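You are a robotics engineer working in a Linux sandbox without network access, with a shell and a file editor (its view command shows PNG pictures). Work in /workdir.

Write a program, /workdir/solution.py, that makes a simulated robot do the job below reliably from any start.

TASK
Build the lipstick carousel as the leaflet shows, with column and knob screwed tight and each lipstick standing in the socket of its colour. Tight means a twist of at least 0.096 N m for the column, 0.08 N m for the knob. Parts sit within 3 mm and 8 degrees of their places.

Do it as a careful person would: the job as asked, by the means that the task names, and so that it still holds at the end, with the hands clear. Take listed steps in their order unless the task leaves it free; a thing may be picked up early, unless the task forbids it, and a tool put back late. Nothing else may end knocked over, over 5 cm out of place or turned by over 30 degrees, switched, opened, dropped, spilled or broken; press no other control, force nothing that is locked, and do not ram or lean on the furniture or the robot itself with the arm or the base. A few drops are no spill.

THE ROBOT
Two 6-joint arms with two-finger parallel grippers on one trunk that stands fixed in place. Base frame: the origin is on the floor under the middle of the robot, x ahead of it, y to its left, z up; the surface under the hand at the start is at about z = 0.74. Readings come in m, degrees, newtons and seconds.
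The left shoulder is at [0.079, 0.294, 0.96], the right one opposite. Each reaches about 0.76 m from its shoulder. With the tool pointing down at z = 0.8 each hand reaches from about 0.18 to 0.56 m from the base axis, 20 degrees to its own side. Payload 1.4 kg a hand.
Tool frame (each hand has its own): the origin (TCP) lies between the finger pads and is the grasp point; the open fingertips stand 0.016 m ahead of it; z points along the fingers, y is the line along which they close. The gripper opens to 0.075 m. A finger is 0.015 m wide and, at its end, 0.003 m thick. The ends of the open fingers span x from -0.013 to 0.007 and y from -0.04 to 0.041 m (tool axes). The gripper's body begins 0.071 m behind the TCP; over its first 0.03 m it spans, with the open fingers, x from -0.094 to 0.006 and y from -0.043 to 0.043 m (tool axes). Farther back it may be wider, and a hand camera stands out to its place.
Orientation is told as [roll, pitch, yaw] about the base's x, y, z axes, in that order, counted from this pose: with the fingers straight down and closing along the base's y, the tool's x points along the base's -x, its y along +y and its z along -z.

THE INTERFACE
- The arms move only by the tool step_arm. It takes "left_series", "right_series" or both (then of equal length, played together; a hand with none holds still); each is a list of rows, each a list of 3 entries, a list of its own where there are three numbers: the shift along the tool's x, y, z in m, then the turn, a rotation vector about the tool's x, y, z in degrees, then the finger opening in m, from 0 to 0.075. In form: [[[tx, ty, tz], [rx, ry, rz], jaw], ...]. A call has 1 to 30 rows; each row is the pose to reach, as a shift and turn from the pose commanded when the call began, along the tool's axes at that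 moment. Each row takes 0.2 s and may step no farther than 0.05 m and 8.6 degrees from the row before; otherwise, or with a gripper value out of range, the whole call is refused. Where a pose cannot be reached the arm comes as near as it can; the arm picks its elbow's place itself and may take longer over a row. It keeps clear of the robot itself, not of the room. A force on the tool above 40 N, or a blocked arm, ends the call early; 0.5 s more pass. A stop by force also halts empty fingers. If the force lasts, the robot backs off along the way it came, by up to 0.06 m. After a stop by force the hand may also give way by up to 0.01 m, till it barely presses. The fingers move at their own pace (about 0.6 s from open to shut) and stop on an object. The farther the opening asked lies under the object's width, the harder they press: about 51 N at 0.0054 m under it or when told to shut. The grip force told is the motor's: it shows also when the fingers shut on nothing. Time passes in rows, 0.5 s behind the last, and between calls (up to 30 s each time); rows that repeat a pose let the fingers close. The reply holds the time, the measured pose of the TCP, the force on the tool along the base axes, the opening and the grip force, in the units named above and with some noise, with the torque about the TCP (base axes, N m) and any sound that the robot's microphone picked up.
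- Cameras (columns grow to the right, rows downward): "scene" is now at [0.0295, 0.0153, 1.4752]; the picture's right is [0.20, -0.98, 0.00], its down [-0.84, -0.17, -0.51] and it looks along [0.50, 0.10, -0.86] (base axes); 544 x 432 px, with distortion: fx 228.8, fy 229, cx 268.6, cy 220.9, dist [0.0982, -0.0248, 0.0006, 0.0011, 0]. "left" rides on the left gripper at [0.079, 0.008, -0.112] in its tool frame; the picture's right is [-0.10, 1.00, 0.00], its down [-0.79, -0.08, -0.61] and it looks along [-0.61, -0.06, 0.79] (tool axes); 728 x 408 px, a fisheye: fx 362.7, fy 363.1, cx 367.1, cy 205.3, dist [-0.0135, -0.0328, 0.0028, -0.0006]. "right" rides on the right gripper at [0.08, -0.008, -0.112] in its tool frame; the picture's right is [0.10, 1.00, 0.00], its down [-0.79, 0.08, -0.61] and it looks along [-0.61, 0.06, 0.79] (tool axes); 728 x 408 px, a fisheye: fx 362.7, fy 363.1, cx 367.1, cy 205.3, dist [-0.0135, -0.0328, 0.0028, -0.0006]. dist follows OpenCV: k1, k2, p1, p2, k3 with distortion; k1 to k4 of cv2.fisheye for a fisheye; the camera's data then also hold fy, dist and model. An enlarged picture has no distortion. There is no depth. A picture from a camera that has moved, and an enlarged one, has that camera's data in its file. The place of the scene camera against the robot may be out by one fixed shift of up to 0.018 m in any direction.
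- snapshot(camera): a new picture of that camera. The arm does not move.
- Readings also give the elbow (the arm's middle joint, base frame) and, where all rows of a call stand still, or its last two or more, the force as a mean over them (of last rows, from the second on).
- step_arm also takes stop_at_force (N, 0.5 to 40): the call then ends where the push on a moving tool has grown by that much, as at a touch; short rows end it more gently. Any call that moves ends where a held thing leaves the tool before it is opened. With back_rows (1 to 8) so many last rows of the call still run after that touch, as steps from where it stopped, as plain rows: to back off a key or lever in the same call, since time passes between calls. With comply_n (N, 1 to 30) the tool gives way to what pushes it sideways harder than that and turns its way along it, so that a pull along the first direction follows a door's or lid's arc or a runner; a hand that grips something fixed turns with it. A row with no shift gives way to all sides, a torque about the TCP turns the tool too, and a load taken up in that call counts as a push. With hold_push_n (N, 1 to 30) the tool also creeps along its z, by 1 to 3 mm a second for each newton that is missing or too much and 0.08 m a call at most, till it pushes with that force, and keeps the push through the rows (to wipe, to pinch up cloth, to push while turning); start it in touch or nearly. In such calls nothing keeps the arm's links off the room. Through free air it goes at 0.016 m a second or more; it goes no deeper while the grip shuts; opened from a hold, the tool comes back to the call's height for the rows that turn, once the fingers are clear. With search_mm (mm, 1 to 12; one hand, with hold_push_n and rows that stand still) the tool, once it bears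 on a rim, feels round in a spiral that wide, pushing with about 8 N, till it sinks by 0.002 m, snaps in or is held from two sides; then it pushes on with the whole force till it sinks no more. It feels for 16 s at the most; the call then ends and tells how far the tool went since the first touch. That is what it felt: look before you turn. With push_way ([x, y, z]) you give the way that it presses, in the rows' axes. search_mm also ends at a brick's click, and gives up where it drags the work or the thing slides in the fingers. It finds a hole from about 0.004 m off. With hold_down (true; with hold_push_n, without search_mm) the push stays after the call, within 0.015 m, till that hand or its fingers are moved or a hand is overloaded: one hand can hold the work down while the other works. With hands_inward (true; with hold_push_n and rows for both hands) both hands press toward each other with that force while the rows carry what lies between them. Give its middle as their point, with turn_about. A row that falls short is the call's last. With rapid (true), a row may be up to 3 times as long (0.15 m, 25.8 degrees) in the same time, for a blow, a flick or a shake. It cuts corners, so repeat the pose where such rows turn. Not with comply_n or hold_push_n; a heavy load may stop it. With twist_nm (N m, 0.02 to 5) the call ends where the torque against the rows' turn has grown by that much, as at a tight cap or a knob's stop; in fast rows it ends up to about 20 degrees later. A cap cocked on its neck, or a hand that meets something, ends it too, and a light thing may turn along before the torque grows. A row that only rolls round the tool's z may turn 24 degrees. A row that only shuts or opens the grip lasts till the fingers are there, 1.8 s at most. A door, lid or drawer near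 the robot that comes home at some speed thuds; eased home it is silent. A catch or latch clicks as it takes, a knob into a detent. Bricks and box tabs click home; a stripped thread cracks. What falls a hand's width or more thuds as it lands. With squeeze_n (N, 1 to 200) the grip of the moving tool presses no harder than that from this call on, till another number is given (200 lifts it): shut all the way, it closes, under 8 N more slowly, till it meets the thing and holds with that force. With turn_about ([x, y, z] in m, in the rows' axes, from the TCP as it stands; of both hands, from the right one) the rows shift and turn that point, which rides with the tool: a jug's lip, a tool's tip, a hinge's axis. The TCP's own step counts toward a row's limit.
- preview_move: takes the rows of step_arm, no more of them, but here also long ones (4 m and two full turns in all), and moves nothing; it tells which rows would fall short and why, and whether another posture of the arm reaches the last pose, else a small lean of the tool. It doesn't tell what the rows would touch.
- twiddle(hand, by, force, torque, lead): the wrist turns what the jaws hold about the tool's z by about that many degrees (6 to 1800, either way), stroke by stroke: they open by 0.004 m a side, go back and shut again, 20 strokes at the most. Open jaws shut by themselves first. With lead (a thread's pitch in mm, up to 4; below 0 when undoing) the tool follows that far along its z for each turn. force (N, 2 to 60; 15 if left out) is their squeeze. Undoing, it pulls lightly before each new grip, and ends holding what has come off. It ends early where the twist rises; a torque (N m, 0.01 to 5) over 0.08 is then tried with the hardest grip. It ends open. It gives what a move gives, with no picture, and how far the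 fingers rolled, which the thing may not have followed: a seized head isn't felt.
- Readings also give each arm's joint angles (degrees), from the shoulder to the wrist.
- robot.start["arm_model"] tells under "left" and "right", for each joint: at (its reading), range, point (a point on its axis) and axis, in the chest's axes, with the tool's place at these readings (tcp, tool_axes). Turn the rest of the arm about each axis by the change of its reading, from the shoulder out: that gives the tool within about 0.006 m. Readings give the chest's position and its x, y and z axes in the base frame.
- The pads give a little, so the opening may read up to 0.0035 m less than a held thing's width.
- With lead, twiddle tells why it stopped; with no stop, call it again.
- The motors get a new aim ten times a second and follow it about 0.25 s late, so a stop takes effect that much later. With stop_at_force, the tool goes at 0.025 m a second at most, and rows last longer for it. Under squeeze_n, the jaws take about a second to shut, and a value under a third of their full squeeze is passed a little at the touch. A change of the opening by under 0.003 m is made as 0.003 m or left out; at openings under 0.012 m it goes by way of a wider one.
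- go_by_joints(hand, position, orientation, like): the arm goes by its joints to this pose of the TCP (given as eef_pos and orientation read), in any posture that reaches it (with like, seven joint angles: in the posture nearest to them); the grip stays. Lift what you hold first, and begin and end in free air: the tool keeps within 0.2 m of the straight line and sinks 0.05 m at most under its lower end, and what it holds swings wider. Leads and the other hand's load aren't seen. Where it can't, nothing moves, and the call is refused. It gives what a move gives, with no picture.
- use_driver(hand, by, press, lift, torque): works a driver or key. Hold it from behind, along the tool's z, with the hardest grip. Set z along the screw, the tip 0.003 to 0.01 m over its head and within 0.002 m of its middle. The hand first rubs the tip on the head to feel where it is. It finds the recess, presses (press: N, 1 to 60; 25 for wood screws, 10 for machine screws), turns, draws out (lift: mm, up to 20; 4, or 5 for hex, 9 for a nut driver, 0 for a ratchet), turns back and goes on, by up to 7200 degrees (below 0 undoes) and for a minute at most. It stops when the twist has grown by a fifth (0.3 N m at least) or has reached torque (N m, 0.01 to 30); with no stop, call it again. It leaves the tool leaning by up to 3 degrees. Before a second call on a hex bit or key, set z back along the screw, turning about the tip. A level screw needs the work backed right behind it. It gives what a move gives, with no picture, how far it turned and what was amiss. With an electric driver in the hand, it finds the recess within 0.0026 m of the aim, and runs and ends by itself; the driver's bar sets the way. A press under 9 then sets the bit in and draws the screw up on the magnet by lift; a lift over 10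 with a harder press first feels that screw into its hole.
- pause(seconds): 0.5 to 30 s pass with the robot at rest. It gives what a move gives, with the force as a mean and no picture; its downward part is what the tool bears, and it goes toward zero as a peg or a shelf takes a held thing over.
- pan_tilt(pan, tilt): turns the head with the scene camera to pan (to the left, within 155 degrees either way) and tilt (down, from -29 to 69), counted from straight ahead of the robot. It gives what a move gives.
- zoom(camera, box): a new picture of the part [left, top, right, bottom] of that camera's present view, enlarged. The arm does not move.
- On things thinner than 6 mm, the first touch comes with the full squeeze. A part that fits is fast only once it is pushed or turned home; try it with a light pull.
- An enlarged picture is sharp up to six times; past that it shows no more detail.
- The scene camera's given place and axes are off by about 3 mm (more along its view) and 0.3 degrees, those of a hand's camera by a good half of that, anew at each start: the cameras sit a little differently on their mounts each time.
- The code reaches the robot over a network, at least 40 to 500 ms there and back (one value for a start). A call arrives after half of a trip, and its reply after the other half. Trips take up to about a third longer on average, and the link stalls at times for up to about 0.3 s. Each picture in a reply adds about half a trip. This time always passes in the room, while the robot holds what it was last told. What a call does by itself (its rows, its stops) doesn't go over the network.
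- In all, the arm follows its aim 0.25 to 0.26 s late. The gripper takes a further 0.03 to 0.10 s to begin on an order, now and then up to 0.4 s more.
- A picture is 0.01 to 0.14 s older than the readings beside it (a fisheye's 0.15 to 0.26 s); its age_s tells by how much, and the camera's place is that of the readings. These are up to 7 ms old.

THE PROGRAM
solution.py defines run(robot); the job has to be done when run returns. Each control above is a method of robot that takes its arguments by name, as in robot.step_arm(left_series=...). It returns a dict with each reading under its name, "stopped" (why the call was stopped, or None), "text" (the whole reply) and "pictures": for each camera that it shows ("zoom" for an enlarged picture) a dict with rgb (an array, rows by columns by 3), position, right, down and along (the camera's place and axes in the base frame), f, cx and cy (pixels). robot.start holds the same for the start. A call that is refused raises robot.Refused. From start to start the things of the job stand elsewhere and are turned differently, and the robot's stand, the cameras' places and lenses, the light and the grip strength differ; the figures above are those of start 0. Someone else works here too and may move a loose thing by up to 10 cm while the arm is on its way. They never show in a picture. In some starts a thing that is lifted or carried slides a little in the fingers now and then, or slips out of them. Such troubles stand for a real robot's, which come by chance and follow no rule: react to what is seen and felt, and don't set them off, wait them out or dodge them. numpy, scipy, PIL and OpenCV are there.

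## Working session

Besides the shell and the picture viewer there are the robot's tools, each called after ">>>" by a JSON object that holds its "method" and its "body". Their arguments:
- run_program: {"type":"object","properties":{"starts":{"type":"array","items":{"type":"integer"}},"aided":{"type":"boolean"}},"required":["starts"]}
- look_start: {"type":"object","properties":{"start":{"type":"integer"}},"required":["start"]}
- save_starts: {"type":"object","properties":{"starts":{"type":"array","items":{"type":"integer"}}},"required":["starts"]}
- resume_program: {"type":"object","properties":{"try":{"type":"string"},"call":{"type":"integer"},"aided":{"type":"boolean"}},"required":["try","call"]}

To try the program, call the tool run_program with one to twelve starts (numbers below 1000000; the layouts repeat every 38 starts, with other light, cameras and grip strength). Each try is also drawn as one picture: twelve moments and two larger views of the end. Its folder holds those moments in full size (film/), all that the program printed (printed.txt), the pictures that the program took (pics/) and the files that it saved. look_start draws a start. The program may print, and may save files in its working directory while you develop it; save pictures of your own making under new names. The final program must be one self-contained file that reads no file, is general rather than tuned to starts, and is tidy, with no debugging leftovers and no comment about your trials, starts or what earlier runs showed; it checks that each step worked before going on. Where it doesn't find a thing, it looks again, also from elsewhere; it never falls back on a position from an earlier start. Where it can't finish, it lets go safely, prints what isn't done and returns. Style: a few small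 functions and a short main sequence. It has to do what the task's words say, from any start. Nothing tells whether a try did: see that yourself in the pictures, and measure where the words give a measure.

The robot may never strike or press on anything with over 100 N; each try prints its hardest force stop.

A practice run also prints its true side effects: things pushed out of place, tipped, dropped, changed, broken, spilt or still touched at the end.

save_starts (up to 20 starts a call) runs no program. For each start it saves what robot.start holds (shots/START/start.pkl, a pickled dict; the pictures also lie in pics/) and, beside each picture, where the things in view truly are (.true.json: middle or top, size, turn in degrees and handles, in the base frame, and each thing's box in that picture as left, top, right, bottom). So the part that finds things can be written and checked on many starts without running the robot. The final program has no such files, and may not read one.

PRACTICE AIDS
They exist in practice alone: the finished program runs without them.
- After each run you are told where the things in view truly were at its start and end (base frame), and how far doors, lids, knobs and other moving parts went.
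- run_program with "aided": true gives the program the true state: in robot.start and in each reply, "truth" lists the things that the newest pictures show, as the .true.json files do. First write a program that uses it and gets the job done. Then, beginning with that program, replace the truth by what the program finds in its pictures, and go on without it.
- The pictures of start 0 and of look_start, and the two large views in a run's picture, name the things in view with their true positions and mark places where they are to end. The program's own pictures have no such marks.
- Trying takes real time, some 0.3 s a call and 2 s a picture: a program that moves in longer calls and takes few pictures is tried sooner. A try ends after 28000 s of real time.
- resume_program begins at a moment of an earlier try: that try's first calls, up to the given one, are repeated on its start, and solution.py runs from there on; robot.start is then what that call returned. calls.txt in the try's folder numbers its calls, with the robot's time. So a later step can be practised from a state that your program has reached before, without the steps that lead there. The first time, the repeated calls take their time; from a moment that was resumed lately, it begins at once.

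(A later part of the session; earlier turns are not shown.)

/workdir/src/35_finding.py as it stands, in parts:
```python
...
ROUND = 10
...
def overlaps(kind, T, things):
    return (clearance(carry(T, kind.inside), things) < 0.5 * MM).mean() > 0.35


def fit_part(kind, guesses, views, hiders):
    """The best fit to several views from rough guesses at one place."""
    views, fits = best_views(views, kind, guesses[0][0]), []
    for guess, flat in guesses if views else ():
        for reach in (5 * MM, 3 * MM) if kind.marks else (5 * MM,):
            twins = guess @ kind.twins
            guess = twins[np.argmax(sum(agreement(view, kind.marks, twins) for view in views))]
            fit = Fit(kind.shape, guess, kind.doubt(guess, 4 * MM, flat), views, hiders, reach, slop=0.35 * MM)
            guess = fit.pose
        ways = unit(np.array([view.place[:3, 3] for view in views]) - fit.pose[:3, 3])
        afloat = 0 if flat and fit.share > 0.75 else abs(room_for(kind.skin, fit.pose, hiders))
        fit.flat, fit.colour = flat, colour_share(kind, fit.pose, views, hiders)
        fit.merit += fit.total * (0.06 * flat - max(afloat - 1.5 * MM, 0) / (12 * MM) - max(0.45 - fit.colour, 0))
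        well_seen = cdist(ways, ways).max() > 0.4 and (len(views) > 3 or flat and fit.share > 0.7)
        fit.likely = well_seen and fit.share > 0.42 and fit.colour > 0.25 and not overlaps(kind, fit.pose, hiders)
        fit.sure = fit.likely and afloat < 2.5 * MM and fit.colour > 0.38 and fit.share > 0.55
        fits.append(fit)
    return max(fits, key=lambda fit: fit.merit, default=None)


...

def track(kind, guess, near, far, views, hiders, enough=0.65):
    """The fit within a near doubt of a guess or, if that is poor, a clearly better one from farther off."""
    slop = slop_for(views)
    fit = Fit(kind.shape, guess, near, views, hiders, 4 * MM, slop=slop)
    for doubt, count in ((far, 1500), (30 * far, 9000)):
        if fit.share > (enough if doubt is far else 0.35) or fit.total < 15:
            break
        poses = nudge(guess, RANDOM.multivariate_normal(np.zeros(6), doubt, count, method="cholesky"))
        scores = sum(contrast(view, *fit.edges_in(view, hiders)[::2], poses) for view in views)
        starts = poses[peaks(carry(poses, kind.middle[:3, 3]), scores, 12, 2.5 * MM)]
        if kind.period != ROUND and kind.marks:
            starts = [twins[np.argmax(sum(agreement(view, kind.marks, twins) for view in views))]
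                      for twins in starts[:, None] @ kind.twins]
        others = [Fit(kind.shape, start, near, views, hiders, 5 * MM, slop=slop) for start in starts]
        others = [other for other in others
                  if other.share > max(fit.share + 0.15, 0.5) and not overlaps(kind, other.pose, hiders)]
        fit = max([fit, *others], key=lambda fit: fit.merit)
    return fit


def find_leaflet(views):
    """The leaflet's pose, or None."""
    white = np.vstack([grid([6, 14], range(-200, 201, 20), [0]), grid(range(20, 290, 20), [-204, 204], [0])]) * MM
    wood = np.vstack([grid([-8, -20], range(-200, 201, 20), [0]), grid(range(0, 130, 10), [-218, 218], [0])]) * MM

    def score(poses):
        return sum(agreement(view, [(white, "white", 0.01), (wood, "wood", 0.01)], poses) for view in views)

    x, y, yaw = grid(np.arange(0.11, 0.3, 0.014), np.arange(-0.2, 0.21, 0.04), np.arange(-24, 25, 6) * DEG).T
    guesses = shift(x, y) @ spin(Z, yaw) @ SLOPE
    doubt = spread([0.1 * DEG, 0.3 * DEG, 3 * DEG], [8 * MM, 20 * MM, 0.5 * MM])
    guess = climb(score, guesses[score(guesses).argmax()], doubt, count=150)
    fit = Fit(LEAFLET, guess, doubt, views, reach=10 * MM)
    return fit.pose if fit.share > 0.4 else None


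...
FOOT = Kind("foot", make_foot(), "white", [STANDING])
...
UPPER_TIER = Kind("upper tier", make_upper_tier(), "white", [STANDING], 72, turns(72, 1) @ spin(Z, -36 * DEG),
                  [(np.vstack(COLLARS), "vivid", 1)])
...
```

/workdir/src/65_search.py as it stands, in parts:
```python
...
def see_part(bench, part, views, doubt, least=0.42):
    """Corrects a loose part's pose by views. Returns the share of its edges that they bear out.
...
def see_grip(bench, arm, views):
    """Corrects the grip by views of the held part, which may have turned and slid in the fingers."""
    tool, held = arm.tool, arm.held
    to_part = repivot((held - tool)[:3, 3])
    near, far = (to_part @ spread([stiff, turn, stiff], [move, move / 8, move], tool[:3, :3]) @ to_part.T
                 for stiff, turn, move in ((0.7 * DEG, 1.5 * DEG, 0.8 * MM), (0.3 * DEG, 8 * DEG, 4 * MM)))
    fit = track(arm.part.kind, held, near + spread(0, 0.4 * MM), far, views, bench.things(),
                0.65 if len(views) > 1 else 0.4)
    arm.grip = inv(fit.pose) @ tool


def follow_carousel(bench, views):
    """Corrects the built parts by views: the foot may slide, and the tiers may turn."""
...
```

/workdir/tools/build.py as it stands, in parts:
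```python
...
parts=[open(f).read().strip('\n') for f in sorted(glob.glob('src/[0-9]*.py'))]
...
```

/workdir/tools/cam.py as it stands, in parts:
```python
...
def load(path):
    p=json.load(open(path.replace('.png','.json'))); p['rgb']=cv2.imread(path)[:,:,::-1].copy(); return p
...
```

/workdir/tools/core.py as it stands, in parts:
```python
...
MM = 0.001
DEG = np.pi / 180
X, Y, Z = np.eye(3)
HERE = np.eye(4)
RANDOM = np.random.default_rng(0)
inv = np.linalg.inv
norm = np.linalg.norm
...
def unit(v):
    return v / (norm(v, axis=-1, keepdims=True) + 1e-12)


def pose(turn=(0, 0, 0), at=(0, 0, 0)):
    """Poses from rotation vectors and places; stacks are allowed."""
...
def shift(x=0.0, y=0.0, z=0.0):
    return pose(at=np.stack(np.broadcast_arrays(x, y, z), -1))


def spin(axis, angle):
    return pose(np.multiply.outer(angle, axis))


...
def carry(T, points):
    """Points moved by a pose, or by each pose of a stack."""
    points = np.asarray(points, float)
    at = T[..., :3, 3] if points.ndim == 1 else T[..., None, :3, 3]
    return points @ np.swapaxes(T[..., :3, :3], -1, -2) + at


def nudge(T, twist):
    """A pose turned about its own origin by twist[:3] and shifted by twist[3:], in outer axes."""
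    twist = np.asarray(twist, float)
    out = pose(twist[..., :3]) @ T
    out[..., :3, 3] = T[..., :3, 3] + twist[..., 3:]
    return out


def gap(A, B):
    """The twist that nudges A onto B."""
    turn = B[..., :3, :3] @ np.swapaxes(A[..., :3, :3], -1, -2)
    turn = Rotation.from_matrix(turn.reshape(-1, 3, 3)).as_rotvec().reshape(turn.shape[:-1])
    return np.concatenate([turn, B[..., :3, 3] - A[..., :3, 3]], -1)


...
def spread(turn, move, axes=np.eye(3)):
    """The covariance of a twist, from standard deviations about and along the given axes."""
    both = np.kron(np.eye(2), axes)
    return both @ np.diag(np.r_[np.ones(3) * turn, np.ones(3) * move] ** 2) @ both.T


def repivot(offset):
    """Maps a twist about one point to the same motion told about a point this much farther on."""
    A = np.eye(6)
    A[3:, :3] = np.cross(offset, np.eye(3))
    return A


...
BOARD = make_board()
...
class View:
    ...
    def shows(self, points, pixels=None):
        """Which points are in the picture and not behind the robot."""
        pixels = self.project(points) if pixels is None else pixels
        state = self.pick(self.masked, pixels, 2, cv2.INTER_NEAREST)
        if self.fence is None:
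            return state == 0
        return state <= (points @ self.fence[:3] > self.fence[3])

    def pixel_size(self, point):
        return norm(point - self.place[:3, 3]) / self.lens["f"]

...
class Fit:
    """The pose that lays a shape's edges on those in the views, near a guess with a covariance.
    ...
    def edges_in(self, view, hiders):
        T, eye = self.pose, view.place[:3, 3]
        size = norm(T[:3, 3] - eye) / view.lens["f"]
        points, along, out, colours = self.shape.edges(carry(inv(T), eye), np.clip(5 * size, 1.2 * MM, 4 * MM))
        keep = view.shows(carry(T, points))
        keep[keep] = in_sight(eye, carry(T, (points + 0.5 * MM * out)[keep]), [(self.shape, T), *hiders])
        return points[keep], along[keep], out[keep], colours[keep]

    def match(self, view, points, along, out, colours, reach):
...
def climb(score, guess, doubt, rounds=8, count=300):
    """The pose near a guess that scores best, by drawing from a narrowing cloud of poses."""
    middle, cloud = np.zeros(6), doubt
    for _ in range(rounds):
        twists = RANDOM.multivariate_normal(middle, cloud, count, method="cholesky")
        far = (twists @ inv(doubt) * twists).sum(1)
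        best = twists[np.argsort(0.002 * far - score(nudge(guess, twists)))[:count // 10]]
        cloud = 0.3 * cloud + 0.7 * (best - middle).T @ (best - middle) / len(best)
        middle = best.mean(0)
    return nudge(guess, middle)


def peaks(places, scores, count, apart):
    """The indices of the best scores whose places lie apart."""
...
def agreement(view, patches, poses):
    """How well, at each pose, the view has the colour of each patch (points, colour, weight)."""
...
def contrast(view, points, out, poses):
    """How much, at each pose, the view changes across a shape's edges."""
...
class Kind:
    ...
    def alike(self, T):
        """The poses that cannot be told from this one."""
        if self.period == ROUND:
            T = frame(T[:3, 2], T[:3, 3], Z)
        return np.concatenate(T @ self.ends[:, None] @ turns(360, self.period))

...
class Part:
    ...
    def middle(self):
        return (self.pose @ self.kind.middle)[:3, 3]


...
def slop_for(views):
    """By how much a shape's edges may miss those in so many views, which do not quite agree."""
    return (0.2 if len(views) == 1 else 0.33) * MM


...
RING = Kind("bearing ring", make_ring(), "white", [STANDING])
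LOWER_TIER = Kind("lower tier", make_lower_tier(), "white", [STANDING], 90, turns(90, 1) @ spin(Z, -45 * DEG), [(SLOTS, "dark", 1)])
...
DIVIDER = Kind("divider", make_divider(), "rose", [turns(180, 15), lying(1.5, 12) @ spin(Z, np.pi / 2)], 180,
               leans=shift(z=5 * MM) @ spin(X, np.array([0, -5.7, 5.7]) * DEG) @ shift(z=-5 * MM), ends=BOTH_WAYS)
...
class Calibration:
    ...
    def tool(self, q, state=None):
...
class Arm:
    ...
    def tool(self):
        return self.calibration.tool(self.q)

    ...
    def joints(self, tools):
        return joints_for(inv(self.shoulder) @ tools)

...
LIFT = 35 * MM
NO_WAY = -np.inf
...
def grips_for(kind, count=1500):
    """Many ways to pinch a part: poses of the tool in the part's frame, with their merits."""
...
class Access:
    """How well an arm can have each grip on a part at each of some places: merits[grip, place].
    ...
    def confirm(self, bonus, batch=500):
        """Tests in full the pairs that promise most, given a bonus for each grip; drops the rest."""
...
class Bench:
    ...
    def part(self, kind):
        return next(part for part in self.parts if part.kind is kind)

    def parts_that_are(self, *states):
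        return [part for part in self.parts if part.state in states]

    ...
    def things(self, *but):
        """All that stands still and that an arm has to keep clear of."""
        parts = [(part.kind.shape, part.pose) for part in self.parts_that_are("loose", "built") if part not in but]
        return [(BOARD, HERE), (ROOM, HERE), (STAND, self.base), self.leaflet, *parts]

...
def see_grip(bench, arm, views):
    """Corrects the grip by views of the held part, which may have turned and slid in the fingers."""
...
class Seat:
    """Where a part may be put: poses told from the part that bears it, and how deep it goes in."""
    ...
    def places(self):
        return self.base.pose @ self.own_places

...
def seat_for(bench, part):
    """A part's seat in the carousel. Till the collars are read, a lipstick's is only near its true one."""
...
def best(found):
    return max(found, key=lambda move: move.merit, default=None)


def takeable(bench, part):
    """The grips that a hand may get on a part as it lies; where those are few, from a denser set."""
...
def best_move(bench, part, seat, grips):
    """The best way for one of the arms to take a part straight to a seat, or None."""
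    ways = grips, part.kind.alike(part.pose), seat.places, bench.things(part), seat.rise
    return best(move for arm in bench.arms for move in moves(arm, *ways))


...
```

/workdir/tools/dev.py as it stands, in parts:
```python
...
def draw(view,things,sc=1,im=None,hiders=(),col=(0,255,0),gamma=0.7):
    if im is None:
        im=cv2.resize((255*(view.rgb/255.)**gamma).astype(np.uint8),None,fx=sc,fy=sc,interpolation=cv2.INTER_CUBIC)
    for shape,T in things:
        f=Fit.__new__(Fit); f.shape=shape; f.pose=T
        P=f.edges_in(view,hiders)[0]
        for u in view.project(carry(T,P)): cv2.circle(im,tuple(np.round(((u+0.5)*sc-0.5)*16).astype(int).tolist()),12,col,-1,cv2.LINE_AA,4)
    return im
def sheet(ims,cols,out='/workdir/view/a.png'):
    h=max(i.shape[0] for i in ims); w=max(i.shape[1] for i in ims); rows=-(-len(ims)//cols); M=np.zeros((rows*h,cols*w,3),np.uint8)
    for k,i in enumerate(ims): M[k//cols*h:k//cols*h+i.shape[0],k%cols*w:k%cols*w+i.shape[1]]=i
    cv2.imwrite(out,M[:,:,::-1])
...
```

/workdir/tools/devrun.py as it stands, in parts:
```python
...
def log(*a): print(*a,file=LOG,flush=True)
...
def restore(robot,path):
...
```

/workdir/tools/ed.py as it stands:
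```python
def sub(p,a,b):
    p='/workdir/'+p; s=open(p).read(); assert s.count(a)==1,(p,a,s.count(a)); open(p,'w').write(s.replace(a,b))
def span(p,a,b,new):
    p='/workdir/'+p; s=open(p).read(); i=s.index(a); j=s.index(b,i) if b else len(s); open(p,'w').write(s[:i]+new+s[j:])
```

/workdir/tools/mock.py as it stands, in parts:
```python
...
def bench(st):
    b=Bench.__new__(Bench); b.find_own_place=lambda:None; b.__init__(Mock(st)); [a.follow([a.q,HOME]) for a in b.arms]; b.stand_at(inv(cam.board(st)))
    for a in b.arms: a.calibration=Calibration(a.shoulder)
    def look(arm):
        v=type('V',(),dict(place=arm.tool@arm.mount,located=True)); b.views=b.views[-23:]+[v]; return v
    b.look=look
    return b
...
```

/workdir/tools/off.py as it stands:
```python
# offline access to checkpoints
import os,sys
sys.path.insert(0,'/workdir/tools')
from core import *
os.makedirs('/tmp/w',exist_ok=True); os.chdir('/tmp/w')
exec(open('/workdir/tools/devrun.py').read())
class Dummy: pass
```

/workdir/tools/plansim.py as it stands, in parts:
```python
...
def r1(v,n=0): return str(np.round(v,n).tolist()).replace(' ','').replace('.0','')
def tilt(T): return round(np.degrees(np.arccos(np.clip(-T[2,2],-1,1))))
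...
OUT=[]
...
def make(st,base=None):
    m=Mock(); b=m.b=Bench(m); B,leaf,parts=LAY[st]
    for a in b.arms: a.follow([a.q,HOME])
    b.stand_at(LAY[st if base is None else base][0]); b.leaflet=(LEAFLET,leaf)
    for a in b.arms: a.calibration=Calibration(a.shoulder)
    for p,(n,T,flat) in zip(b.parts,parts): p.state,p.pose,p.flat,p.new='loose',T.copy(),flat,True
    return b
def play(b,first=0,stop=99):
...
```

```bash
cd /workdir; export PYTHONPATH=$PYTHONPATH:/workdir/tools OMP_NUM_THREADS=1; grep "take divider" runs/036_start11/log.txt | cut -c1-150; cat > /tmp/a.py <<'E'
from plansim import *
b=make(15,11)
for k,z in ((RING,16),(LOWER_TIER,24)):
    q=b.part(k); q.state='built'; q.pose=shift(z=z*MM)
for p in b.parts[2:4]:
  for dense in (1500,9000):
    g=grips_for(DIVIDER,dense)
    for a in b.arms:
        A=Access(a,g,DIVIDER.alike(p.pose),b.things(p),LIFT); n=(A.merits>NO_WAY).sum(); A.confirm(g['merit'],4000); m=A.merits+g['merit'][:,None]
        i=np.unravel_index(m.argmax(),m.shape); T=A.places[i[1]]@g['tool'][i[0]]
        print(r1(p.middle/MM),dense,a.side,len(g),n,(m>NO_WAY).sum(),round(m.max(),1),r1(g['tool'][i[0]][:3,3]/MM),tilt(T),r1(a.joints(T)/DEG),g['width'][i[0]])
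E
python /tmp/a.py
```

```text
 take divider left call 218 merit -0.1 w 3 at [-16.0,0.0,48.0] tilts 13 13 from [48.0,88.0,0.0] to [-42.0,15.0,29.0] 0
 take divider left call 252 merit -0.1 w 3 at [-14.0,0.0,53.0] tilts 22 22 from [48.0,118.0,0.0] to [45.0,2.0,29.0] 0
 take divider left call 288 merit -0.1 w 3 at [-14.0,0.0,53.0] tilts 22 22 from [48.0,148.0,0.0] to [45.0,2.0,29.0] 0
 take divider left call 331 merit -0.2 w 3 at [-9.0,0.0,41.0] tilts 26 26 from [48.0,178.0,0.0] to [-1.0,-45.0,29.0] 0
[48,148,30] 1500 left 4497 1001 700 -0.0 [-8,0,53] 12 [-7,63,-42,-33,2,7] 0.003
[48,148,30] 1500 right 4497 0 0 -inf [-20,0,67] 37 [51,82,-76,-32,-28,-44] 0.003
[48,148,30] 9000 left 26984 6091 3158 -0.0 [-15,0,52] 11 [-7,63,-42,-31,1,7] 0.003
[48,148,30] 9000 right 26984 0 0 -inf [17,0,54] 49 [38,92,-76,27,28,-27] 0.003
[48,178,30] 1500 left 4497 920 745 -0.0 [-12,0,58] 11 [-4,63,-43,-31,1,4] 0.003
[48,178,30] 1500 right 4497 0 0 -inf [-20,0,67] 37 [53,83,-76,-31,-29,-46] 0.003
[48,178,30] 9000 left 26984 5716 3509 -0.0 [-10,0,51] 10 [-4,64,-44,-30,1,4] 0.003
[48,178,30] 9000 right 26984 0 0 -inf [17,0,54] 49 [39,92,-76,27,29,-28] 0.003
```

```bash
cd /workdir; export PYTHONPATH=$PYTHONPATH:/workdir/tools OMP_NUM_THREADS=1; cat > /tmp/a.py <<'E'
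from plansim import *
b=make(15,11)
for k,z in ((RING,16),(LOWER_TIER,24)):
    q=b.part(k); q.state='built'; q.pose=shift(z=z*MM)
p=b.parts[2]; g=takeable(b,p)
for yaw in range(0,90,10):
    b.part(LOWER_TIER).pose=shift(z=.024)@spin(Z,yaw*DEG)
    seat=seat_for(b,p); out=[]
    for k in range(4):
        s=Seat(seat.base,seat.own_places[2*k:2*k+2],seat.depth); m=best_move(b,p,s,g)
        out.append(f'{r1(s.places[0][:2,3]/MM)}:'+(f'{m.merit:.1f}/{tilt(m.goal@m.grip["tool"])}' if m else 'NO'))
    print(yaw,*out)
b=make(15,11); print(play(b,0,3),OUT); print([r1(p.middle/MM) for p in b.parts[:4]])
E
python /tmp/a.py; cat /tmp/p1.txt | grep "^5:2" | cut -c1-400
```

```text
0 [45,0]:-0.1/22 [0,45]:-0.2/27 [-45,0]:-0.0/12 [-0,-45]:-0.3/29
10 [44,8]:-0.1/22 [-8,44]:-0.1/17 [-44,-8]:-0.0/12 [8,-44]:-0.2/24
20 [42,15]:-0.2/22 [-15,42]:-0.0/12 [-42,-15]:-0.0/12 [15,-42]:-0.2/22
30 [39,22]:-0.2/24 [-22,39]:-0.0/12 [-39,-22]:-0.1/15 [22,-39]:-0.1/22
40 [34,29]:-0.2/27 [-29,34]:-0.0/12 [-34,-29]:-0.2/24 [29,-34]:-0.1/22
50 [29,34]:-0.6/35 [-34,29]:-0.0/12 [-29,-34]:-1.4/34 [34,-29]:-0.1/22
60 [23,39]:-3.6/32 [-39,23]:-0.0/12 [-23,-39]:NO [39,-23]:-0.1/22
70 [15,42]:NO [-42,15]:-0.0/12 [-15,-42]:NO [42,-15]:-0.1/22
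80 [8,44]:-2.2/32 [-44,8]:-0.0/12 [-8,-44]:-0.9/37 [44,-8]:-0.1/22
OK ['beaL-0.6', 'lowL-0.1', 'divL-0.1', 'divL-0.1', 'divL-0.2', 'divL-0.2']
['[-45,0,59]', '[45,-0,59]', '[0,45,59]', '[-0,-45,59]']
5:2 FAIL there is no clear way for the left arm cpu 74 colL-3.3 pinR-3.3 purL-2.9 !!put:there is no clear way for the left arm !!put:there is no clear way for the left arm !!put:there is no clear way for the left arm | takes 15
```

```bash
cd /workdir; export PYTHONPATH=$PYTHONPATH:/workdir/tools OMP_NUM_THREADS=1; grep -h "no clear way" runs/03[3-8]*/log.txt | cut -c1-100;  grep -c "no clear" /tmp/p1.txt; grep "no clear" /tmp/p1.txt | cut -c1-220; grep -B6 -A12 "call 198: there" runs/038_start16/log.txt | cut -c1-170; ls runs/038_start16/cp_19* runs/038_start16/cp_v19*
```

```text
 !! screw call 661: there is no clear way for the left arm
 !! put call 198: there is no clear way for the left arm
2
4 OK cpu 62 colR-2.6 oraR-3.1 purL-3.2 broR-3.7 !!put:there is no clear way for the right arm | takes 18
5:2 FAIL there is no clear way for the left arm cpu 74 colL-3.3 pinR-3.3 purL-2.9 !!put:there is no clear way for the left arm !!put:there is no clear way for the left arm !!put:there is no clear way for the left arm | t
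   let go [0.0,0.1,0.3,0.7,0.4,0.5] [-0.0,0.0,2.0]
   creep call 185 2 [0.0,0.1,0.1,-0.3,0.1,-0.5]
   part 190 [-0.1,-0.1,0.4,-0.4,0.4,0.2] 0.79 rl ([-0.7, 0.4, 0.2], 0.2, 0)
 take divider left call 190 merit -0.0 w 3 at [-9.0,0.0,50.0] tilts 11 11 from [48.0,148.0,0.0] to [44.0,9.0,29.0] 0
   part 194 [-0.0,-0.0,0.1,0.3,-0.1,-0.0] 0.80 l ([0.1, -0.2, 0.2], 0.1, 0)
 INJECT slide [0.0,-9.8,0.0,-0.0,0.0,3.7]
 !! put call 198: there is no clear way for the left arm
   TRUTH call 203 divider at [41.0,148.0,58.0] t10 off 8
   grip 205 [-0.0,2.0,-0.8,-8.8,-0.2,-6.5] 0.80/129 rl ([-3.2, -0.3, -1.2], 2.0, 10)
   TRUTH call 210 divider at [52.0,147.0,60.0] t8 off 4
   grip 210 [-0.1,-1.1,-0.1,1.9,0.1,0.5] 0.80/70 l ([-2.5, 0.1, -0.9], 1.0, 8)
   dabs [7.4] [-0.0,0.7,0.0]
   let go [0.6,-0.1,-0.3,1.8,0.4,2.1] [-2.0,0.0,2.0]
   creep call 223 2 [0.0,-0.4,0.0,1.4,-0.0,-0.3]
   carousel True [-0.1,7.5,-0.7] 0.77/405 [7.4,0.3] l foot[0.0,0.0,33.0]y-90t0
   part 226 [0.5,-0.1,-0.3,-0.4,0.4,-0.3] 0.61 L ([1.6, 0.1, -0.3], 0.6, 0)
 take divider left call 226 merit -0.1 w 3 at [-1.0,0.0,49.0] tilts 14 14 from [48.0,148.0,-0.0] to [52.0,9.0,29.0] 0
   creep call 227 2 [0.0,-0.4,0.0,1.7,-0.4,1.8]
   TRUTH call 230 lower tier at [0.0,0.0,39.0] t0 off 7
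runs/038_start16/cp_190.pkl
runs/038_start16/cp_v190.pkl
runs/038_start16/cp_v194.pkl
```

```bash
cd /workdir; export PYTHONPATH=$PYTHONPATH:/workdir/tools OMP_NUM_THREADS=1; sed -n 8,21p tools/dev.py; grep -n -A12 "def overlay" tools/dev.py; sed -n '/call 226 merit/,/call 258 merit/p' runs/038_start16/log.txt | cut -c1-170; cat > /tmp/a.py <<'E'
from off import *
import dev
ims=[]
for n in (210,226):
    b=restore(Dummy(),f'/workdir/runs/038_start16/cp_v{n}.pkl'); v=b.views[-1]
    p=b.part(LOWER_TIER)
    ims.append(dev.draw(v,[(BOARD,HERE),(LOWER_TIER.shape,shift(*(-p.pose[:2,3]))@p.pose)]+[(DIVIDER.shape,q.pose) for q in b.parts[:4] if q.state=='loose'],1.3,hiders=b.things()[2:]))
    print(n,v.located,r1(v.place[:3,3]/MM),r1(v.arm.q/DEG))
dev.sheet(ims,2)
E
python /tmp/a.py
```

```text
def readpose(r,h):
    T=pose(at=r[h+'_eef_pos']); T[:3,:3]=Rotation.from_euler('xyz',r[h+'_orientation'],degrees=True).as_matrix()@R0; return T
def draw(view,things,sc=1,im=None,hiders=(),col=(0,255,0),gamma=0.7):
    if im is None:
        im=cv2.resize((255*(view.rgb/255.)**gamma).astype(np.uint8),None,fx=sc,fy=sc,interpolation=cv2.INTER_CUBIC)
    for shape,T in things:
        f=Fit.__new__(Fit); f.shape=shape; f.pose=T
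        P=f.edges_in(view,hiders)[0]
        for u in view.project(carry(T,P)): cv2.circle(im,tuple(np.round(((u+0.5)*sc-0.5)*16).astype(int).tolist()),12,col,-1,cv2.LINE_AA,4)
    return im
def sheet(ims,cols,out='/workdir/view/a.png'):
    h=max(i.shape[0] for i in ims); w=max(i.shape[1] for i in ims); rows=-(-len(ims)//cols); M=np.zeros((rows*h,cols*w,3),np.uint8)
    for k,i in enumerate(ims): M[k//cols*h:k//cols*h+i.shape[0],k%cols*w:k%cols*w+i.shape[1]]=i
    cv2.imwrite(out,M[:,:,::-1])
83:def overlay(v,kind,T,n=200,hiders=(),half=None,gamma=.75,slop=.35*MM):
84-    """crop about the part, with the model's edge points: green matched, red not"""
85-    c=(T@kind.middle)[:3,3]; half=half or 0.6*norm(kind.shape.high-kind.shape.low)*(.8 if 'tier' in kind.name else 1)
86-    u=v.project(c[None])[0]; r=half/v.pixel_size(c); k=n/(2*r)
87-    M=np.array([[k,0,n/2-k*u[0]],[0,k,n/2-k*u[1]]]); im=cv2.warpAffine(v.rgb,M,(n,n),flags=cv2.INTER_CUBIC); im=(255*np.clip(im/max(np.percentile(im,99.5),1),0,1)**gamma).astype(np.uint8)
88-    f=Fit.__new__(Fit); f.shape=kind.shape; f.pose=T; f.slop=slop; E=f.edges_in(v,hiders)
89-    if len(E[0]):
90-        _,P,nrm,found,noise,_=f.match(v,*E,0); good=P[np.abs(((found-v.project(carry(T,P)))*nrm).sum(1))<2.2*noise]
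91-        for Q,col in((E[0],(255,0,0)),(good,(0,255,0))):
92-            for p in v.project(carry(T,Q)): cv2.circle(im,tuple(np.round((M@[*p,1])*16).astype(int).tolist()),12,col,-1,cv2.LINE_AA,4)
93-    return im
 take divider left call 226 merit -0.1 w 3 at [-1.0,0.0,49.0] tilts 14 14 from [48.0,148.0,-0.0] to [52.0,9.0,29.0] 0
   creep call 227 2 [0.0,-0.4,0.0,1.7,-0.4,1.8]
   TRUTH call 230 lower tier at [0.0,0.0,39.0] t0 off 7
   TRUTH call 230 divider at [-44.0,-8.0,59.0] t0 off 7
   TRUTH call 230 divider at [-8.0,45.0,59.0] t0 off 7
   part 230 [-0.5,-0.2,1.1,-0.9,-1.0,-0.1] 0.83 l ([0.6, -0.7, -0.4], 0.4, 0)
   carousel True [-0.0,-7.3,-0.1] 0.82/649 [0.1,0.2] l foot[0.0,0.0,33.0]y-90t0
   grip 241 [-0.0,0.9,-0.0,-0.9,-0.0,0.2] 0.75/138 rl ([-0.0, -0.2, -0.3], 1.1, 1)
   dabs [5.5] [-0.2,1.0,0.0]
   let go [0.3,-0.0,0.2,1.5,0.0,0.7] [-3.0,2.0,0.0]
   part 258 [-0.3,-0.2,0.5,1.4,0.1,0.3] 0.84 rl ([-0.6, -0.5, 0.3], 0.3, 0)
 take divider left call 258 merit -0.0 w 3 at [1.0,0.0,41.0] tilts 12 12 from [48.0,178.0,0.0] to [8.0,-45.0,29.0] 0
210 True [-40.7,153.8,191.6] [-2.2,64.9,-51.7,-13.3,2.5,4.0]
226 False [-37.6,152.2,212.4] [-2.5,70.8,-67.3,-2.0,2.7,4.0]
```

View /workdir/view/a.png

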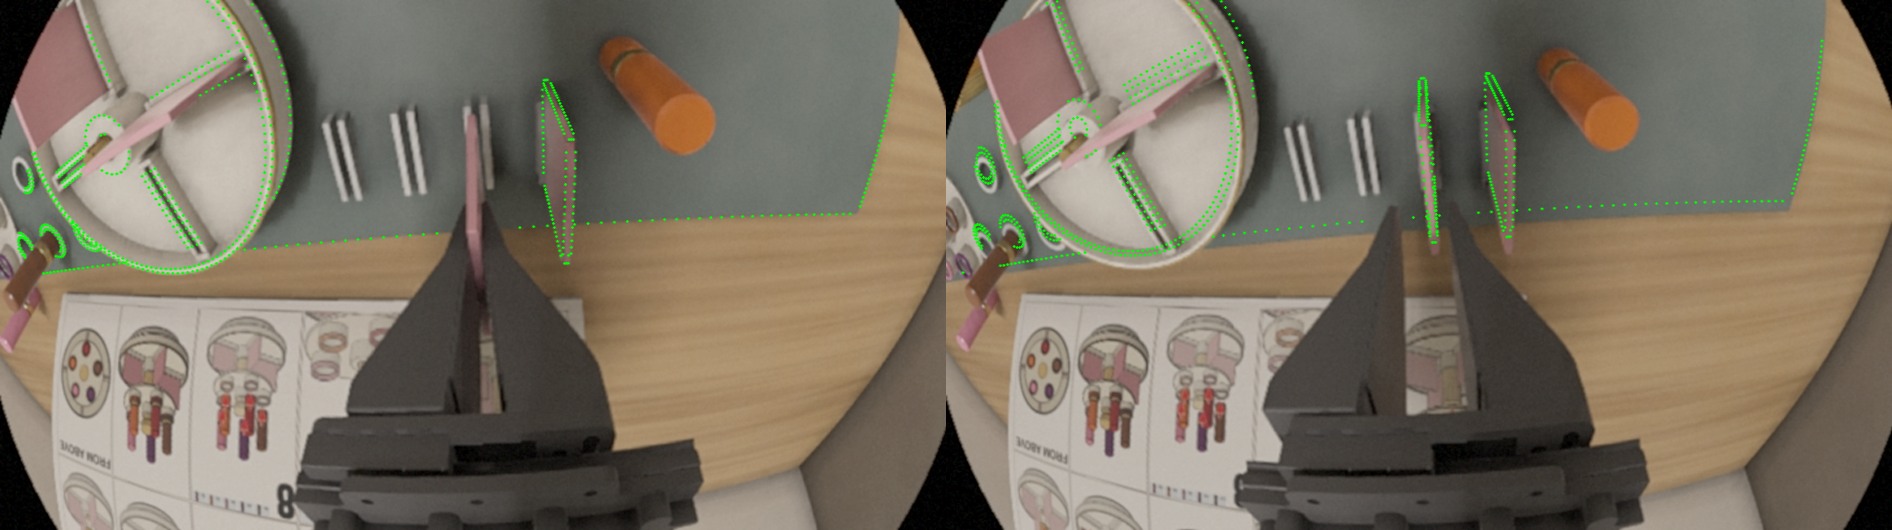

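```bash
cd /workdir; cat tools/t_hand.py | cut -c1-220; ls tools
```

```text
from off import *
import time
b=restore(Dummy(),sys.argv[1] if len(sys.argv)>1 else '/workdir/runs/028_start6/cp_113.pkl')
print([(p.kind.name[:5],p.state) for p in b.parts])
g=passing_grips(); print(len(g),'passing grips'); 
for t in g[:7]: print(r1(t['tool'][:3,3]/MM),'z',r1(t['tool'][:3,2],2),'x',r1(t['tool'][:3,0],2))
d=b.parts[0]; seat=seat_for(b,d)
rng=np.random.default_rng(1)
for k in range(8):
    while 1:
        x,y=rng.uniform(-.16,.1),rng.uniform(-.35,.35)
        if abs(beyond_board(x,y))<.04: continue
        T=shift(x,y,0 if beyond_board(x,y)<0 else TABLE)@spin(Z,rng.uniform(0,7))@DIVIDER.postures[1][0]
        if room_for(DIVIDER.skin+[0,0,0,0],shift(z=.002)@T,b.things(d))>.0015 and clearance(carry(T,[[0,0,.03]])+.02*Z,b.things(d)[2:],.1)>.045: break
    d.pose=T; d.flat=True; t=time.time()
    m=best_move(b,d,seat); t1=time.time()
    h=best_handover(b,d,seat)
    print(r1(d.middle/MM,0),'direct',m and round(m.merit,1),'hand',h and [(x.arm.side,round(x.merit,1),x.grip['width'],r1(x.grip['tool'][:3,3]/MM,0),tilt(x.start@x.grip['tool']),tilt(x.goal@x.grip['tool'])) for x in h],f
__pycache__
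ba.py
build.py
cam.py
cases.py
core.py
dev.py
devrun.py
drive.py
ed.py
kin.py
layouts.py
mock.py
mont.py
off.py
p.sh
plansim.py
show.py
sum.py
t_cases.py
t_fill.py
t_find.py
t_hand.py
t_plan.py
t_s2.py
t_search.py
t_show.py
t_strip.py
t_verify.py
x1.py
x10.py
x11.py
x12.py
x13.py
x14.py
x15.py
x16.py
x2.py
x3.py
x4.py
x5.py
x6.py
x7.py
x8.py
x9.py
x_survey.py
xall.py
xinj.py
xlib.py
```

```bash
cd /workdir; export PYTHONPATH=$PYTHONPATH:/workdir/tools OMP_NUM_THREADS=1; cat > tools/t_slide.py <<'E'
from off import *
import glob,re,time
rng=np.random.default_rng(0); res=collections.defaultdict(list); half=int(sys.argv[1]); word=sys.argv[2] if len(sys.argv)>2 else ''; k=0
for d in sorted(glob.glob('/workdir/runs/03[678]_*')):
    for l in open(d+'/log.txt'):
        m=re.match(r'   grip (\d+) (\S+) (\S+) (\w+) \((\[.*\]), (\S+), (\S+)\)',l)
        if not m or norm(eval(m[5]))>2.2: continue
        k+=1
        if k%2!=half: continue
        b=restore(Dummy(),f'{d}/cp_v{m[1]}.pkl'); a=b.views[-1].arm
        if not a.part or word not in a.part.kind.name: continue
        g0=a.grip; a.grip=inv(nudge(a.held,np.array(eval(m[2]))/U))@a.tool; ref=a.held
        for slide in (0,1,1):
            a.grip=g0
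            if slide:
                tw=np.r_[a.tool[:3,1]*rng.choice([-1,1])*rng.uniform(3,11)*DEG,0,0,0]; dd=Z-(Z@a.tool[:3,1])*a.tool[:3,1]; tw[3:]=unit(dd)*rng.uniform(3,7)*MM
                a.grip=inv(nudge(a.tool,tw)@inv(g0))@a.tool
            t=time.process_time(); see_grip(b,a,b.views)
            e=norm((a.held-ref)[:3,3])/MM; ang=norm((a.held-ref)[:3,2])/DEG
            res[(a.part.kind.name.split()[-1],len(b.views),slide)].append((e,ang,time.process_time()-t))
for key in sorted(res):
    r=np.array(res[key]); print(key,len(r),'bad',int(((r[:,0]>2.5)|(r[:,1]>4)).sum()),'p50',r1(np.median(r,0)),'max',r1(r.max(0)))
E
timeout 570 python tools/t_slide.py 0 > /tmp/s0.txt & timeout 570 python tools/t_slide.py 1 > /tmp/s1.txt; wait; cat /tmp/s0.txt /tmp/s1.txt | sort
```

```text
('column', 1, 0) 3 bad 0 p50 [0.0,0.0,0.0] max [0.1,0.0,0.0]
('column', 1, 1) 6 bad 6 p50 [4.1,5.3,0.0] max [7.4,10.6,0.0]
('column', 2, 0) 6 bad 0 p50 [0.0,0.0,0.0] max [0.1,0.1,0.0]
('column', 2, 0) 8 bad 0 p50 [0.1,0.0,0.0] max [0.1,0.1,0.0]
('column', 2, 1) 12 bad 3 p50 [0.7,0.5,0.3] max [6.3,5.7,0.6]
('column', 2, 1) 16 bad 5 p50 [0.6,1.0,0.3] max [11.1,9.5,0.5]
('divider', 1, 0) 1 bad 0 p50 [0.1,0.0,0.0] max [0.1,0.0,0.0]
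('divider', 1, 0) 3 bad 0 p50 [0.1,0.0,0.0] max [0.1,0.0,0.0]
('divider', 1, 1) 2 bad 2 p50 [9.3,10.9,0.0] max [9.4,11.1,0.0]
('divider', 1, 1) 6 bad 4 p50 [4.5,4.5,0.0] max [8.2,6.9,0.4]
('divider', 2, 0) 23 bad 0 p50 [0.0,0.0,0.0] max [0.1,0.1,0.0]
('divider', 2, 0) 25 bad 0 p50 [0.0,0.0,0.0] max [0.1,0.1,0.0]
('divider', 2, 1) 46 bad 27 p50 [4.3,1.5,0.0] max [9.9,10.5,0.5]
('divider', 2, 1) 50 bad 20 p50 [1.5,0.8,0.0] max [6.8,4.5,0.6]
('knob', 1, 0) 4 bad 0 p50 [0.0,0.0,0.0] max [0.1,0.1,0.0]
('knob', 1, 0) 4 bad 1 p50 [0.1,0.0,0.0] max [5.2,3.3,0.0]
('knob', 1, 1) 8 bad 6 p50 [4.2,6.6,0.0] max [11.7,9.2,0.2]
('knob', 1, 1) 8 bad 8 p50 [4.1,4.8,0.0] max [6.7,8.5,0.2]
('knob', 2, 0) 5 bad 0 p50 [0.1,0.0,0.0] max [0.1,0.1,0.0]
('knob', 2, 0) 6 bad 0 p50 [0.0,0.0,0.0] max [0.9,2.7,0.4]
('knob', 2, 1) 10 bad 6 p50 [1.3,4.2,0.3] max [5.4,8.8,0.5]
('knob', 2, 1) 12 bad 7 p50 [1.3,4.4,0.3] max [11.9,11.4,0.5]
('lipstick', 1, 0) 6 bad 0 p50 [0.0,0.0,0.0] max [0.1,0.1,0.0]
('lipstick', 1, 0) 7 bad 0 p50 [0.0,0.0,0.0] max [0.1,0.1,0.0]
('lipstick', 1, 1) 12 bad 12 p50 [6.6,5.0,0.0] max [11.2,8.7,0.0]
('lipstick', 1, 1) 14 bad 11 p50 [2.6,5.7,0.0] max [17.8,13.9,0.2]
('lipstick', 2, 0) 29 bad 0 p50 [0.0,0.0,0.0] max [0.1,0.1,0.0]
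('lipstick', 2, 0) 29 bad 0 p50 [0.0,0.0,0.0] max [0.1,0.1,0.4]
('lipstick', 2, 1) 58 bad 10 p50 [0.5,1.2,0.3] max [9.2,8.4,0.5]
('lipstick', 2, 1) 58 bad 6 p50 [0.6,1.2,0.3] max [10.6,9.3,0.5]
('ring', 1, 0) 1 bad 0 p50 [0.1,0.0,0.0] max [0.1,0.0,0.0]
('ring', 1, 0) 3 bad 0 p50 [0.1,0.0,0.0] max [0.1,0.0,0.0]
('ring', 1, 1) 2 bad 2 p50 [5.0,8.7,0.0] max [5.9,9.0,0.0]
('ring', 1, 1) 6 bad 6 p50 [4.3,4.3,0.0] max [5.1,5.6,0.2]
('ring', 2, 0) 10 bad 0 p50 [0.1,0.0,0.0] max [0.1,0.1,0.0]
('ring', 2, 0) 2 bad 0 p50 [0.0,0.0,0.2] max [0.0,0.0,0.3]
('ring', 2, 1) 20 bad 6 p50 [0.5,1.5,0.3] max [6.0,14.6,0.5]
('ring', 2, 1) 4 bad 2 p50 [1.6,2.9,0.3] max [2.2,4.3,0.3]
('tier', 1, 0) 1 bad 0 p50 [0.0,0.0,0.0] max [0.0,0.0,0.0]
('tier', 1, 0) 1 bad 0 p50 [0.1,0.0,0.0] max [0.1,0.0,0.0]
('tier', 1, 1) 2 bad 0 p50 [0.2,0.1,0.3] max [0.3,0.2,0.5]
('tier', 1, 1) 2 bad 0 p50 [0.3,0.3,0.7] max [0.4,0.6,0.7]
('tier', 2, 0) 15 bad 0 p50 [0.0,0.0,0.1] max [0.8,0.2,1.1]
('tier', 2, 0) 9 bad 0 p50 [0.0,0.0,0.7] max [0.1,0.1,1.2]
('tier', 2, 1) 18 bad 0 p50 [0.4,0.3,0.9] max [1.1,1.0,1.2]
('tier', 2, 1) 30 bad 0 p50 [0.2,0.1,1.0] max [0.6,0.6,1.4]
```

```bash
cd /workdir; export PYTHONPATH=$PYTHONPATH:/workdir/tools OMP_NUM_THREADS=1; cat > tools/t_slide2.py <<'E'
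from off import *
import glob,re,time
rng=np.random.default_rng(0); res=[]; half=int(sys.argv[1]); k=0
def cands(bench,arm,views,ref):
    tool, held = arm.tool, arm.held; kind=arm.part.kind; hiders=bench.things(); slop=slop_for(views)
    to_part = repivot((held - tool)[:3, 3])
    near, far = (to_part @ spread([stiff, turn, stiff], [move, move / 8, move], tool[:3, :3]) @ to_part.T
                 for stiff, turn, move in ((0.7 * DEG, 1.5 * DEG, 0.8 * MM), (0.3 * DEG, 8 * DEG, 4 * MM)))
    near=near+spread(0,.4*MM)
    fit=Fit(kind.shape, held, near, views, hiders, 4 * MM, slop=slop)
    poses = nudge(held, RANDOM.multivariate_normal(np.zeros(6), far, 1500, method="cholesky"))
    scores = sum(contrast(view, *fit.edges_in(view, hiders)[::2], poses) for view in views)
    starts = poses[peaks(carry(poses, kind.middle[:3, 3]), scores, 12, 2.5 * MM)]
    D=lambda f:(f.share,f.count,f.total,norm((f.pose@kind.middle-ref@kind.middle)[:3,3])/MM,norm((f.pose-ref)[:3,3])/MM,norm((f.pose-ref)[:3,2])/DEG,*(gap(HERE,inv(tool)@f.pose@inv(held)@tool)*U))
    return D(fit),[D(Fit(kind.shape,s,near,views,hiders,5*MM,slop=slop)) for s in starts],[D(Fit(kind.shape,held,near+far,views,hiders,4*MM,s,slop)) for s in [held,*starts]]
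for d in sorted(glob.glob('/workdir/runs/03[678]_*')):
    for l in open(d+'/log.txt'):
        m=re.match(r'   grip (\d+) (\S+) (\S+) (\w+) \((\[.*\]), (\S+), (\S+)\)',l)
        if not m or norm(eval(m[5]))>2.2: continue
        k+=1
        if k%2!=half: continue
        b=restore(Dummy(),f'{d}/cp_v{m[1]}.pkl'); a=b.views[-1].arm
        if not a.part or 'tier' in a.part.kind.name: continue
        g0=a.grip; a.grip=inv(nudge(a.held,np.array(eval(m[2]))/U))@a.tool; ref=a.held
        for slide in (0,1,1):
            a.grip=g0
            if slide:
                tw=np.r_[a.tool[:3,1]*rng.choice([-1,1])*rng.uniform(1,10)*DEG,0,0,0]; dd=Z-(Z@a.tool[:3,1])*a.tool[:3,1]; tw[3:]=unit(dd)*rng.uniform(3,7)*MM
                a.grip=inv(nudge(a.tool,tw)@inv(g0))@a.tool
            res.append((a.part.kind.name.split()[-1],len(b.views),slide,d[-11:],m[1],*cands(b,a,b.views,ref)))
pickle.dump(res,open(f'/tmp/sl{half}.pkl','wb'))
E
timeout 570 python tools/t_slide2.py 0 & timeout 570 python tools/t_slide2.py 1; wait; cat > /tmp/b.py <<'E'
import pickle,numpy as np,collections
R=pickle.load(open('/tmp/sl0.pkl','rb'))+pickle.load(open('/tmp/sl1.pkl','rb'))
merit=lambda c:c[1]-.35*c[2]
def rule(name,which,ok,prior=0):
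    res=collections.defaultdict(list)
    for kind,nv,slide,d,n,fit,A,B in R:
        C=[c for c in (A,B)[which] if ok(c,fit)]
        f=max([fit,*C],key=lambda c:merit(c)-prior*((c[7]/8)**2+(c[9]/4)**2+(c[11]/4)**2))
        res[(slide,nv,kind[:3])].append(f[4]>2.5 or f[5]>4.5)
    print(f'{name:14}',' '.join(f'{sum(res[k]):3d}' for k in sorted(res)),'| tot',sum(sum(v) for k,v in res.items() if not k[0]),sum(sum(v) for k,v in res.items() if k[0]))
    return res
res=rule('none',0,lambda c,f:0)
print(' '*14,' '.join(k[2] for k in sorted(res))); print(' '*14,' '.join(f'{k[0]}/{k[1]}' for k in sorted(res))); print(' '*14,' '.join(f'{len(res[k]):3d}' for k in sorted(res)))
for w in (0,1):
    for m in (.15,.1,.06,.03): rule(f'{w} +{m}',w,lambda c,f:c[0]>max(f[0]+m,.5))
    for m in (3,5,8): rule(f'{w} mer{m}',w,lambda c,f:merit(c)>merit(f)+m and c[0]>max(f[0],.5))
    for m in (3,5): rule(f'{w} mer{m} pr',w,lambda c,f:merit(c)>merit(f)+m and c[0]>max(f[0],.5),1)
E
python /tmp/b.py
```

```text
none             0   0   1   0   0   0   0   1   0   0   6   8  15  24   8  25  84  19 100  23 | tot 2 312
               col div kno lip rin col div kno lip rin col div kno lip rin col div kno lip rin
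               0/1 0/1 0/1 0/1 0/1 0/2 0/2 0/2 0/2 0/2 1/1 1/1 1/1 1/1 1/1 1/2 1/2 1/2 1/2 1/2
                 3   4   8  13   4  14  48  11  58  12   6   8  16  26   8  28  96  22 116  24
0 +0.15          0   0   0   1   0   0   0   0   0   0   3   6  10  14   8   4  31   4  12   8 | tot 1 100
0 +0.1           0   0   0   3   2   0   0   0   0   1   2   6  10  14   8   3  10   5   8   6 | tot 6 72
0 +0.06          0   2   0   3   3   0   0   1   0   1   2   6  10  14   8   3   4   6   5   6 | tot 10 64
0 +0.03          1   2   0   3   3   0   0   1   0   1   2   6   9  14   8   3   2   6   5   4 | tot 11 59
0 mer3           1   2   0   3   3   0   0   1   0   1   2   6  10  13   8   3   1   6   5   4 | tot 11 58
0 mer5           1   1   0   3   2   0   0   1   0   1   2   6  10  14   8   3   2   6   6   6 | tot 9 63
0 mer8           0   0   0   1   2   0   0   1   0   1   2   6  10  14   8   3   4   5   9   6 | tot 5 67
0 mer3 pr        1   2   0   3   3   0   0   0   0   1   2   6   9   8   8   3   1   6   4   5 | tot 10 52
0 mer5 pr        1   1   0   3   2   0   0   0   0   1   2   6   9   9   8   3   2   6   5   7 | tot 8 57
1 +0.15          0   0   0   1   1   0   0   0   0   0   2   5   5   8   6   1  33   1   7   5 | tot 2 73
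1 +0.1           0   0   0   4   1   0   0   0   0   1   2   5   3   8   5   0   8   2   5   4 | tot 6 42
1 +0.06          2   0   1   4   1   0   0   0   0   1   2   4   3   7   4   0   5   2   3   2 | tot 9 32
1 +0.03          2   1   1   4   1   0   0   0   0   1   2   4   3   7   4   0   0   2   2   0 | tot 10 24
1 mer3           2   1   1   4   1   0   0   0   0   1   2   4   3   8   4   0   0   2   3   0 | tot 10 26
1 mer5           2   1   1   4   1   0   0   0   0   1   2   5   3   8   5   0   2   2   3   1 | tot 10 31
1 mer8           1   0   0   2   1   0   0   0   0   1   2   5   4   8   5   0   4   2   4   2 | tot 5 36
1 mer3 pr        2   1   1   3   1   0   0   0   0   1   2   4   3   8   3   0   1   1   3   0 | tot 9 25
1 mer5 pr        2   1   1   3   1   0   0   0   0   1   2   5   3   8   4   0   2   1   3   1 | tot 9 29
```

```bash
cd /workdir; export PYTHONPATH=$PYTHONPATH:/workdir/tools OMP_NUM_THREADS=1; cat > tools/t_track.py <<'E'
from off import *
import glob,re,time
rng=np.random.default_rng(0); res=collections.defaultdict(list); k=0
for d in sorted(glob.glob('/workdir/runs/03[678]_*')):
    for l in open(d+'/log.txt'):
        m=re.match(r'   (grip|part) (\d+) (\S+) (\S+) (\w+) \((\[.*\]), (\S+), (\S+)\)',l)
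        if not m or norm(eval(m[6]))>2.2: continue
        k+=1
        if k%3: continue
        b=restore(Dummy(),f'{d}/cp_v{m[2]}.pkl'); V=b.views
        if m[1]=='grip':
            try:
                if not follow_carousel(b,V): continue
            except Trouble: continue
            P=max([p for p in b.parts if p.state=='built' and p.kind in(FOOT,LOWER_TIER,UPPER_TIER)],key=lambda p:p.middle[2]); ref=P.pose
            C=shift(*rng.uniform(-8,8,2)*MM)@spin(Z,rng.uniform(-30,30)*DEG*rng.integers(2))
            for p in b.parts_that_are('built'): p.pose=C@p.pose
            try: follow_carousel(b,V)
            except Trouble: pass
            g=gap(ref,P.pose)*U; res['car',P.kind.name,len(V)].append(norm(g[3:])>1 or (P.kind is not FOOT and abs(g[2])>1.5))
        else:
            T=[p for p in b.parts[4:-1] if p.flat and p.state in('loose','lost') and V[-1].shows(p.middle[None])[0] and V[-1].pixel_size(p.middle)<.6*MM and 'tier' not in p.kind.name]
            for p in T[:1]:
                try:
                    if see_part(b,p,V,1.5*MM)<.6: continue
                except Trouble: continue
                ref=p.pose; p.pose=nudge(ref,np.r_[0,0,rng.normal(0,.15),rng.uniform(-12,12,2)*MM,0])
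                try: see_part(b,p,V,1.5*MM)
                except Trouble: pass
                res['part',p.kind.name.split()[-1],len(V)].append(norm(((p.pose-ref)@p.kind.middle)[:3,3])>2*MM)
print(' '.join(f'{key[1][:5]}/{key[2]}:{sum(v)}/{len(v)}' for key,v in sorted(res.items())))
E
timeout 280 python tools/t_track.py
cat > /tmp/e.py <<'E'
from ed import *
span('src/35_finding.py','def track(','def find_leaflet(','''def best_twin(kind, T, views):
    """The turn of a pose about its middle by which the views show its marks best."""
    return kind.twins[np.argmax(sum(agreement(view, kind.marks, T @ kind.twins) for view in views))]


def track(kind, guess, near, far, views, hiders, enough=0.65, gain=0.15):
    """The fit within a near doubt of a guess or, if its share is not enough, a clearly better one from farther off."""
    slop = slop_for(views)
    fit = Fit(kind.shape, guess, near, views, hiders, 4 * MM, slop=slop)
    for doubt, count, enough, gain in ((far, 1500, enough, gain), (30 * far, 9000, 0.55 * enough, 0.15)):
        if fit.share > enough or fit.total < 15:
            break
        poses = nudge(guess, RANDOM.multivariate_normal(np.zeros(6), doubt, count, method="cholesky"))
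        scores = sum(contrast(view, *fit.edges_in(view, hiders)[::2], poses) for view in views)
        least = max(fit.share + gain, 0.5)
        for start in poses[peaks(carry(poses, kind.middle[:3, 3]), scores, 12, 2.5 * MM)]:
            twin = HERE if kind.period == ROUND else best_twin(kind, start, views)
            other = Fit(kind.shape, guess @ twin, near + doubt, views, hiders, 4 * MM, start @ twin, slop)
            if other.share > least and other.merit > fit.merit and not overlaps(kind, other.pose, hiders):
                fit = other
    return fit


''')
sub('src/35_finding.py','''            twins = guess @ kind.twins
            guess = twins[np.argmax(sum(agreement(view, kind.marks, twins) for view in views))]
''','''            guess = guess @ best_twin(kind, guess, views)
''')
sub('src/65_search.py','''    fit = track(arm.part.kind, held, near + spread(0, 0.4 * MM), far, views, bench.things(),
                0.65 if len(views) > 1 else 0.4)
''','''    enough, gain = (0.95, 0.04) if len(views) > 1 else (0.5, 0.15)
    fit = track(arm.part.kind, held, near + spread(0, 0.4 * MM), far, views, bench.things(), enough, gain)
''')
E
python /tmp/e.py; python tools/build.py; timeout 280 python tools/t_track.py
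```

```text
foot/1:0/1 foot/2:4/11 lower/2:3/32 upper/1:0/1 upper/2:5/24 colum/1:0/7 knob/1:0/8 lipst/1:2/30 lipst/2:0/10 ring/1:0/1
2346 lines
foot/1:0/1 foot/2:3/11 lower/2:5/32 upper/1:0/1 upper/2:5/24 colum/1:0/7 knob/1:1/8 lipst/1:1/30 lipst/2:0/10 ring/1:0/1
```

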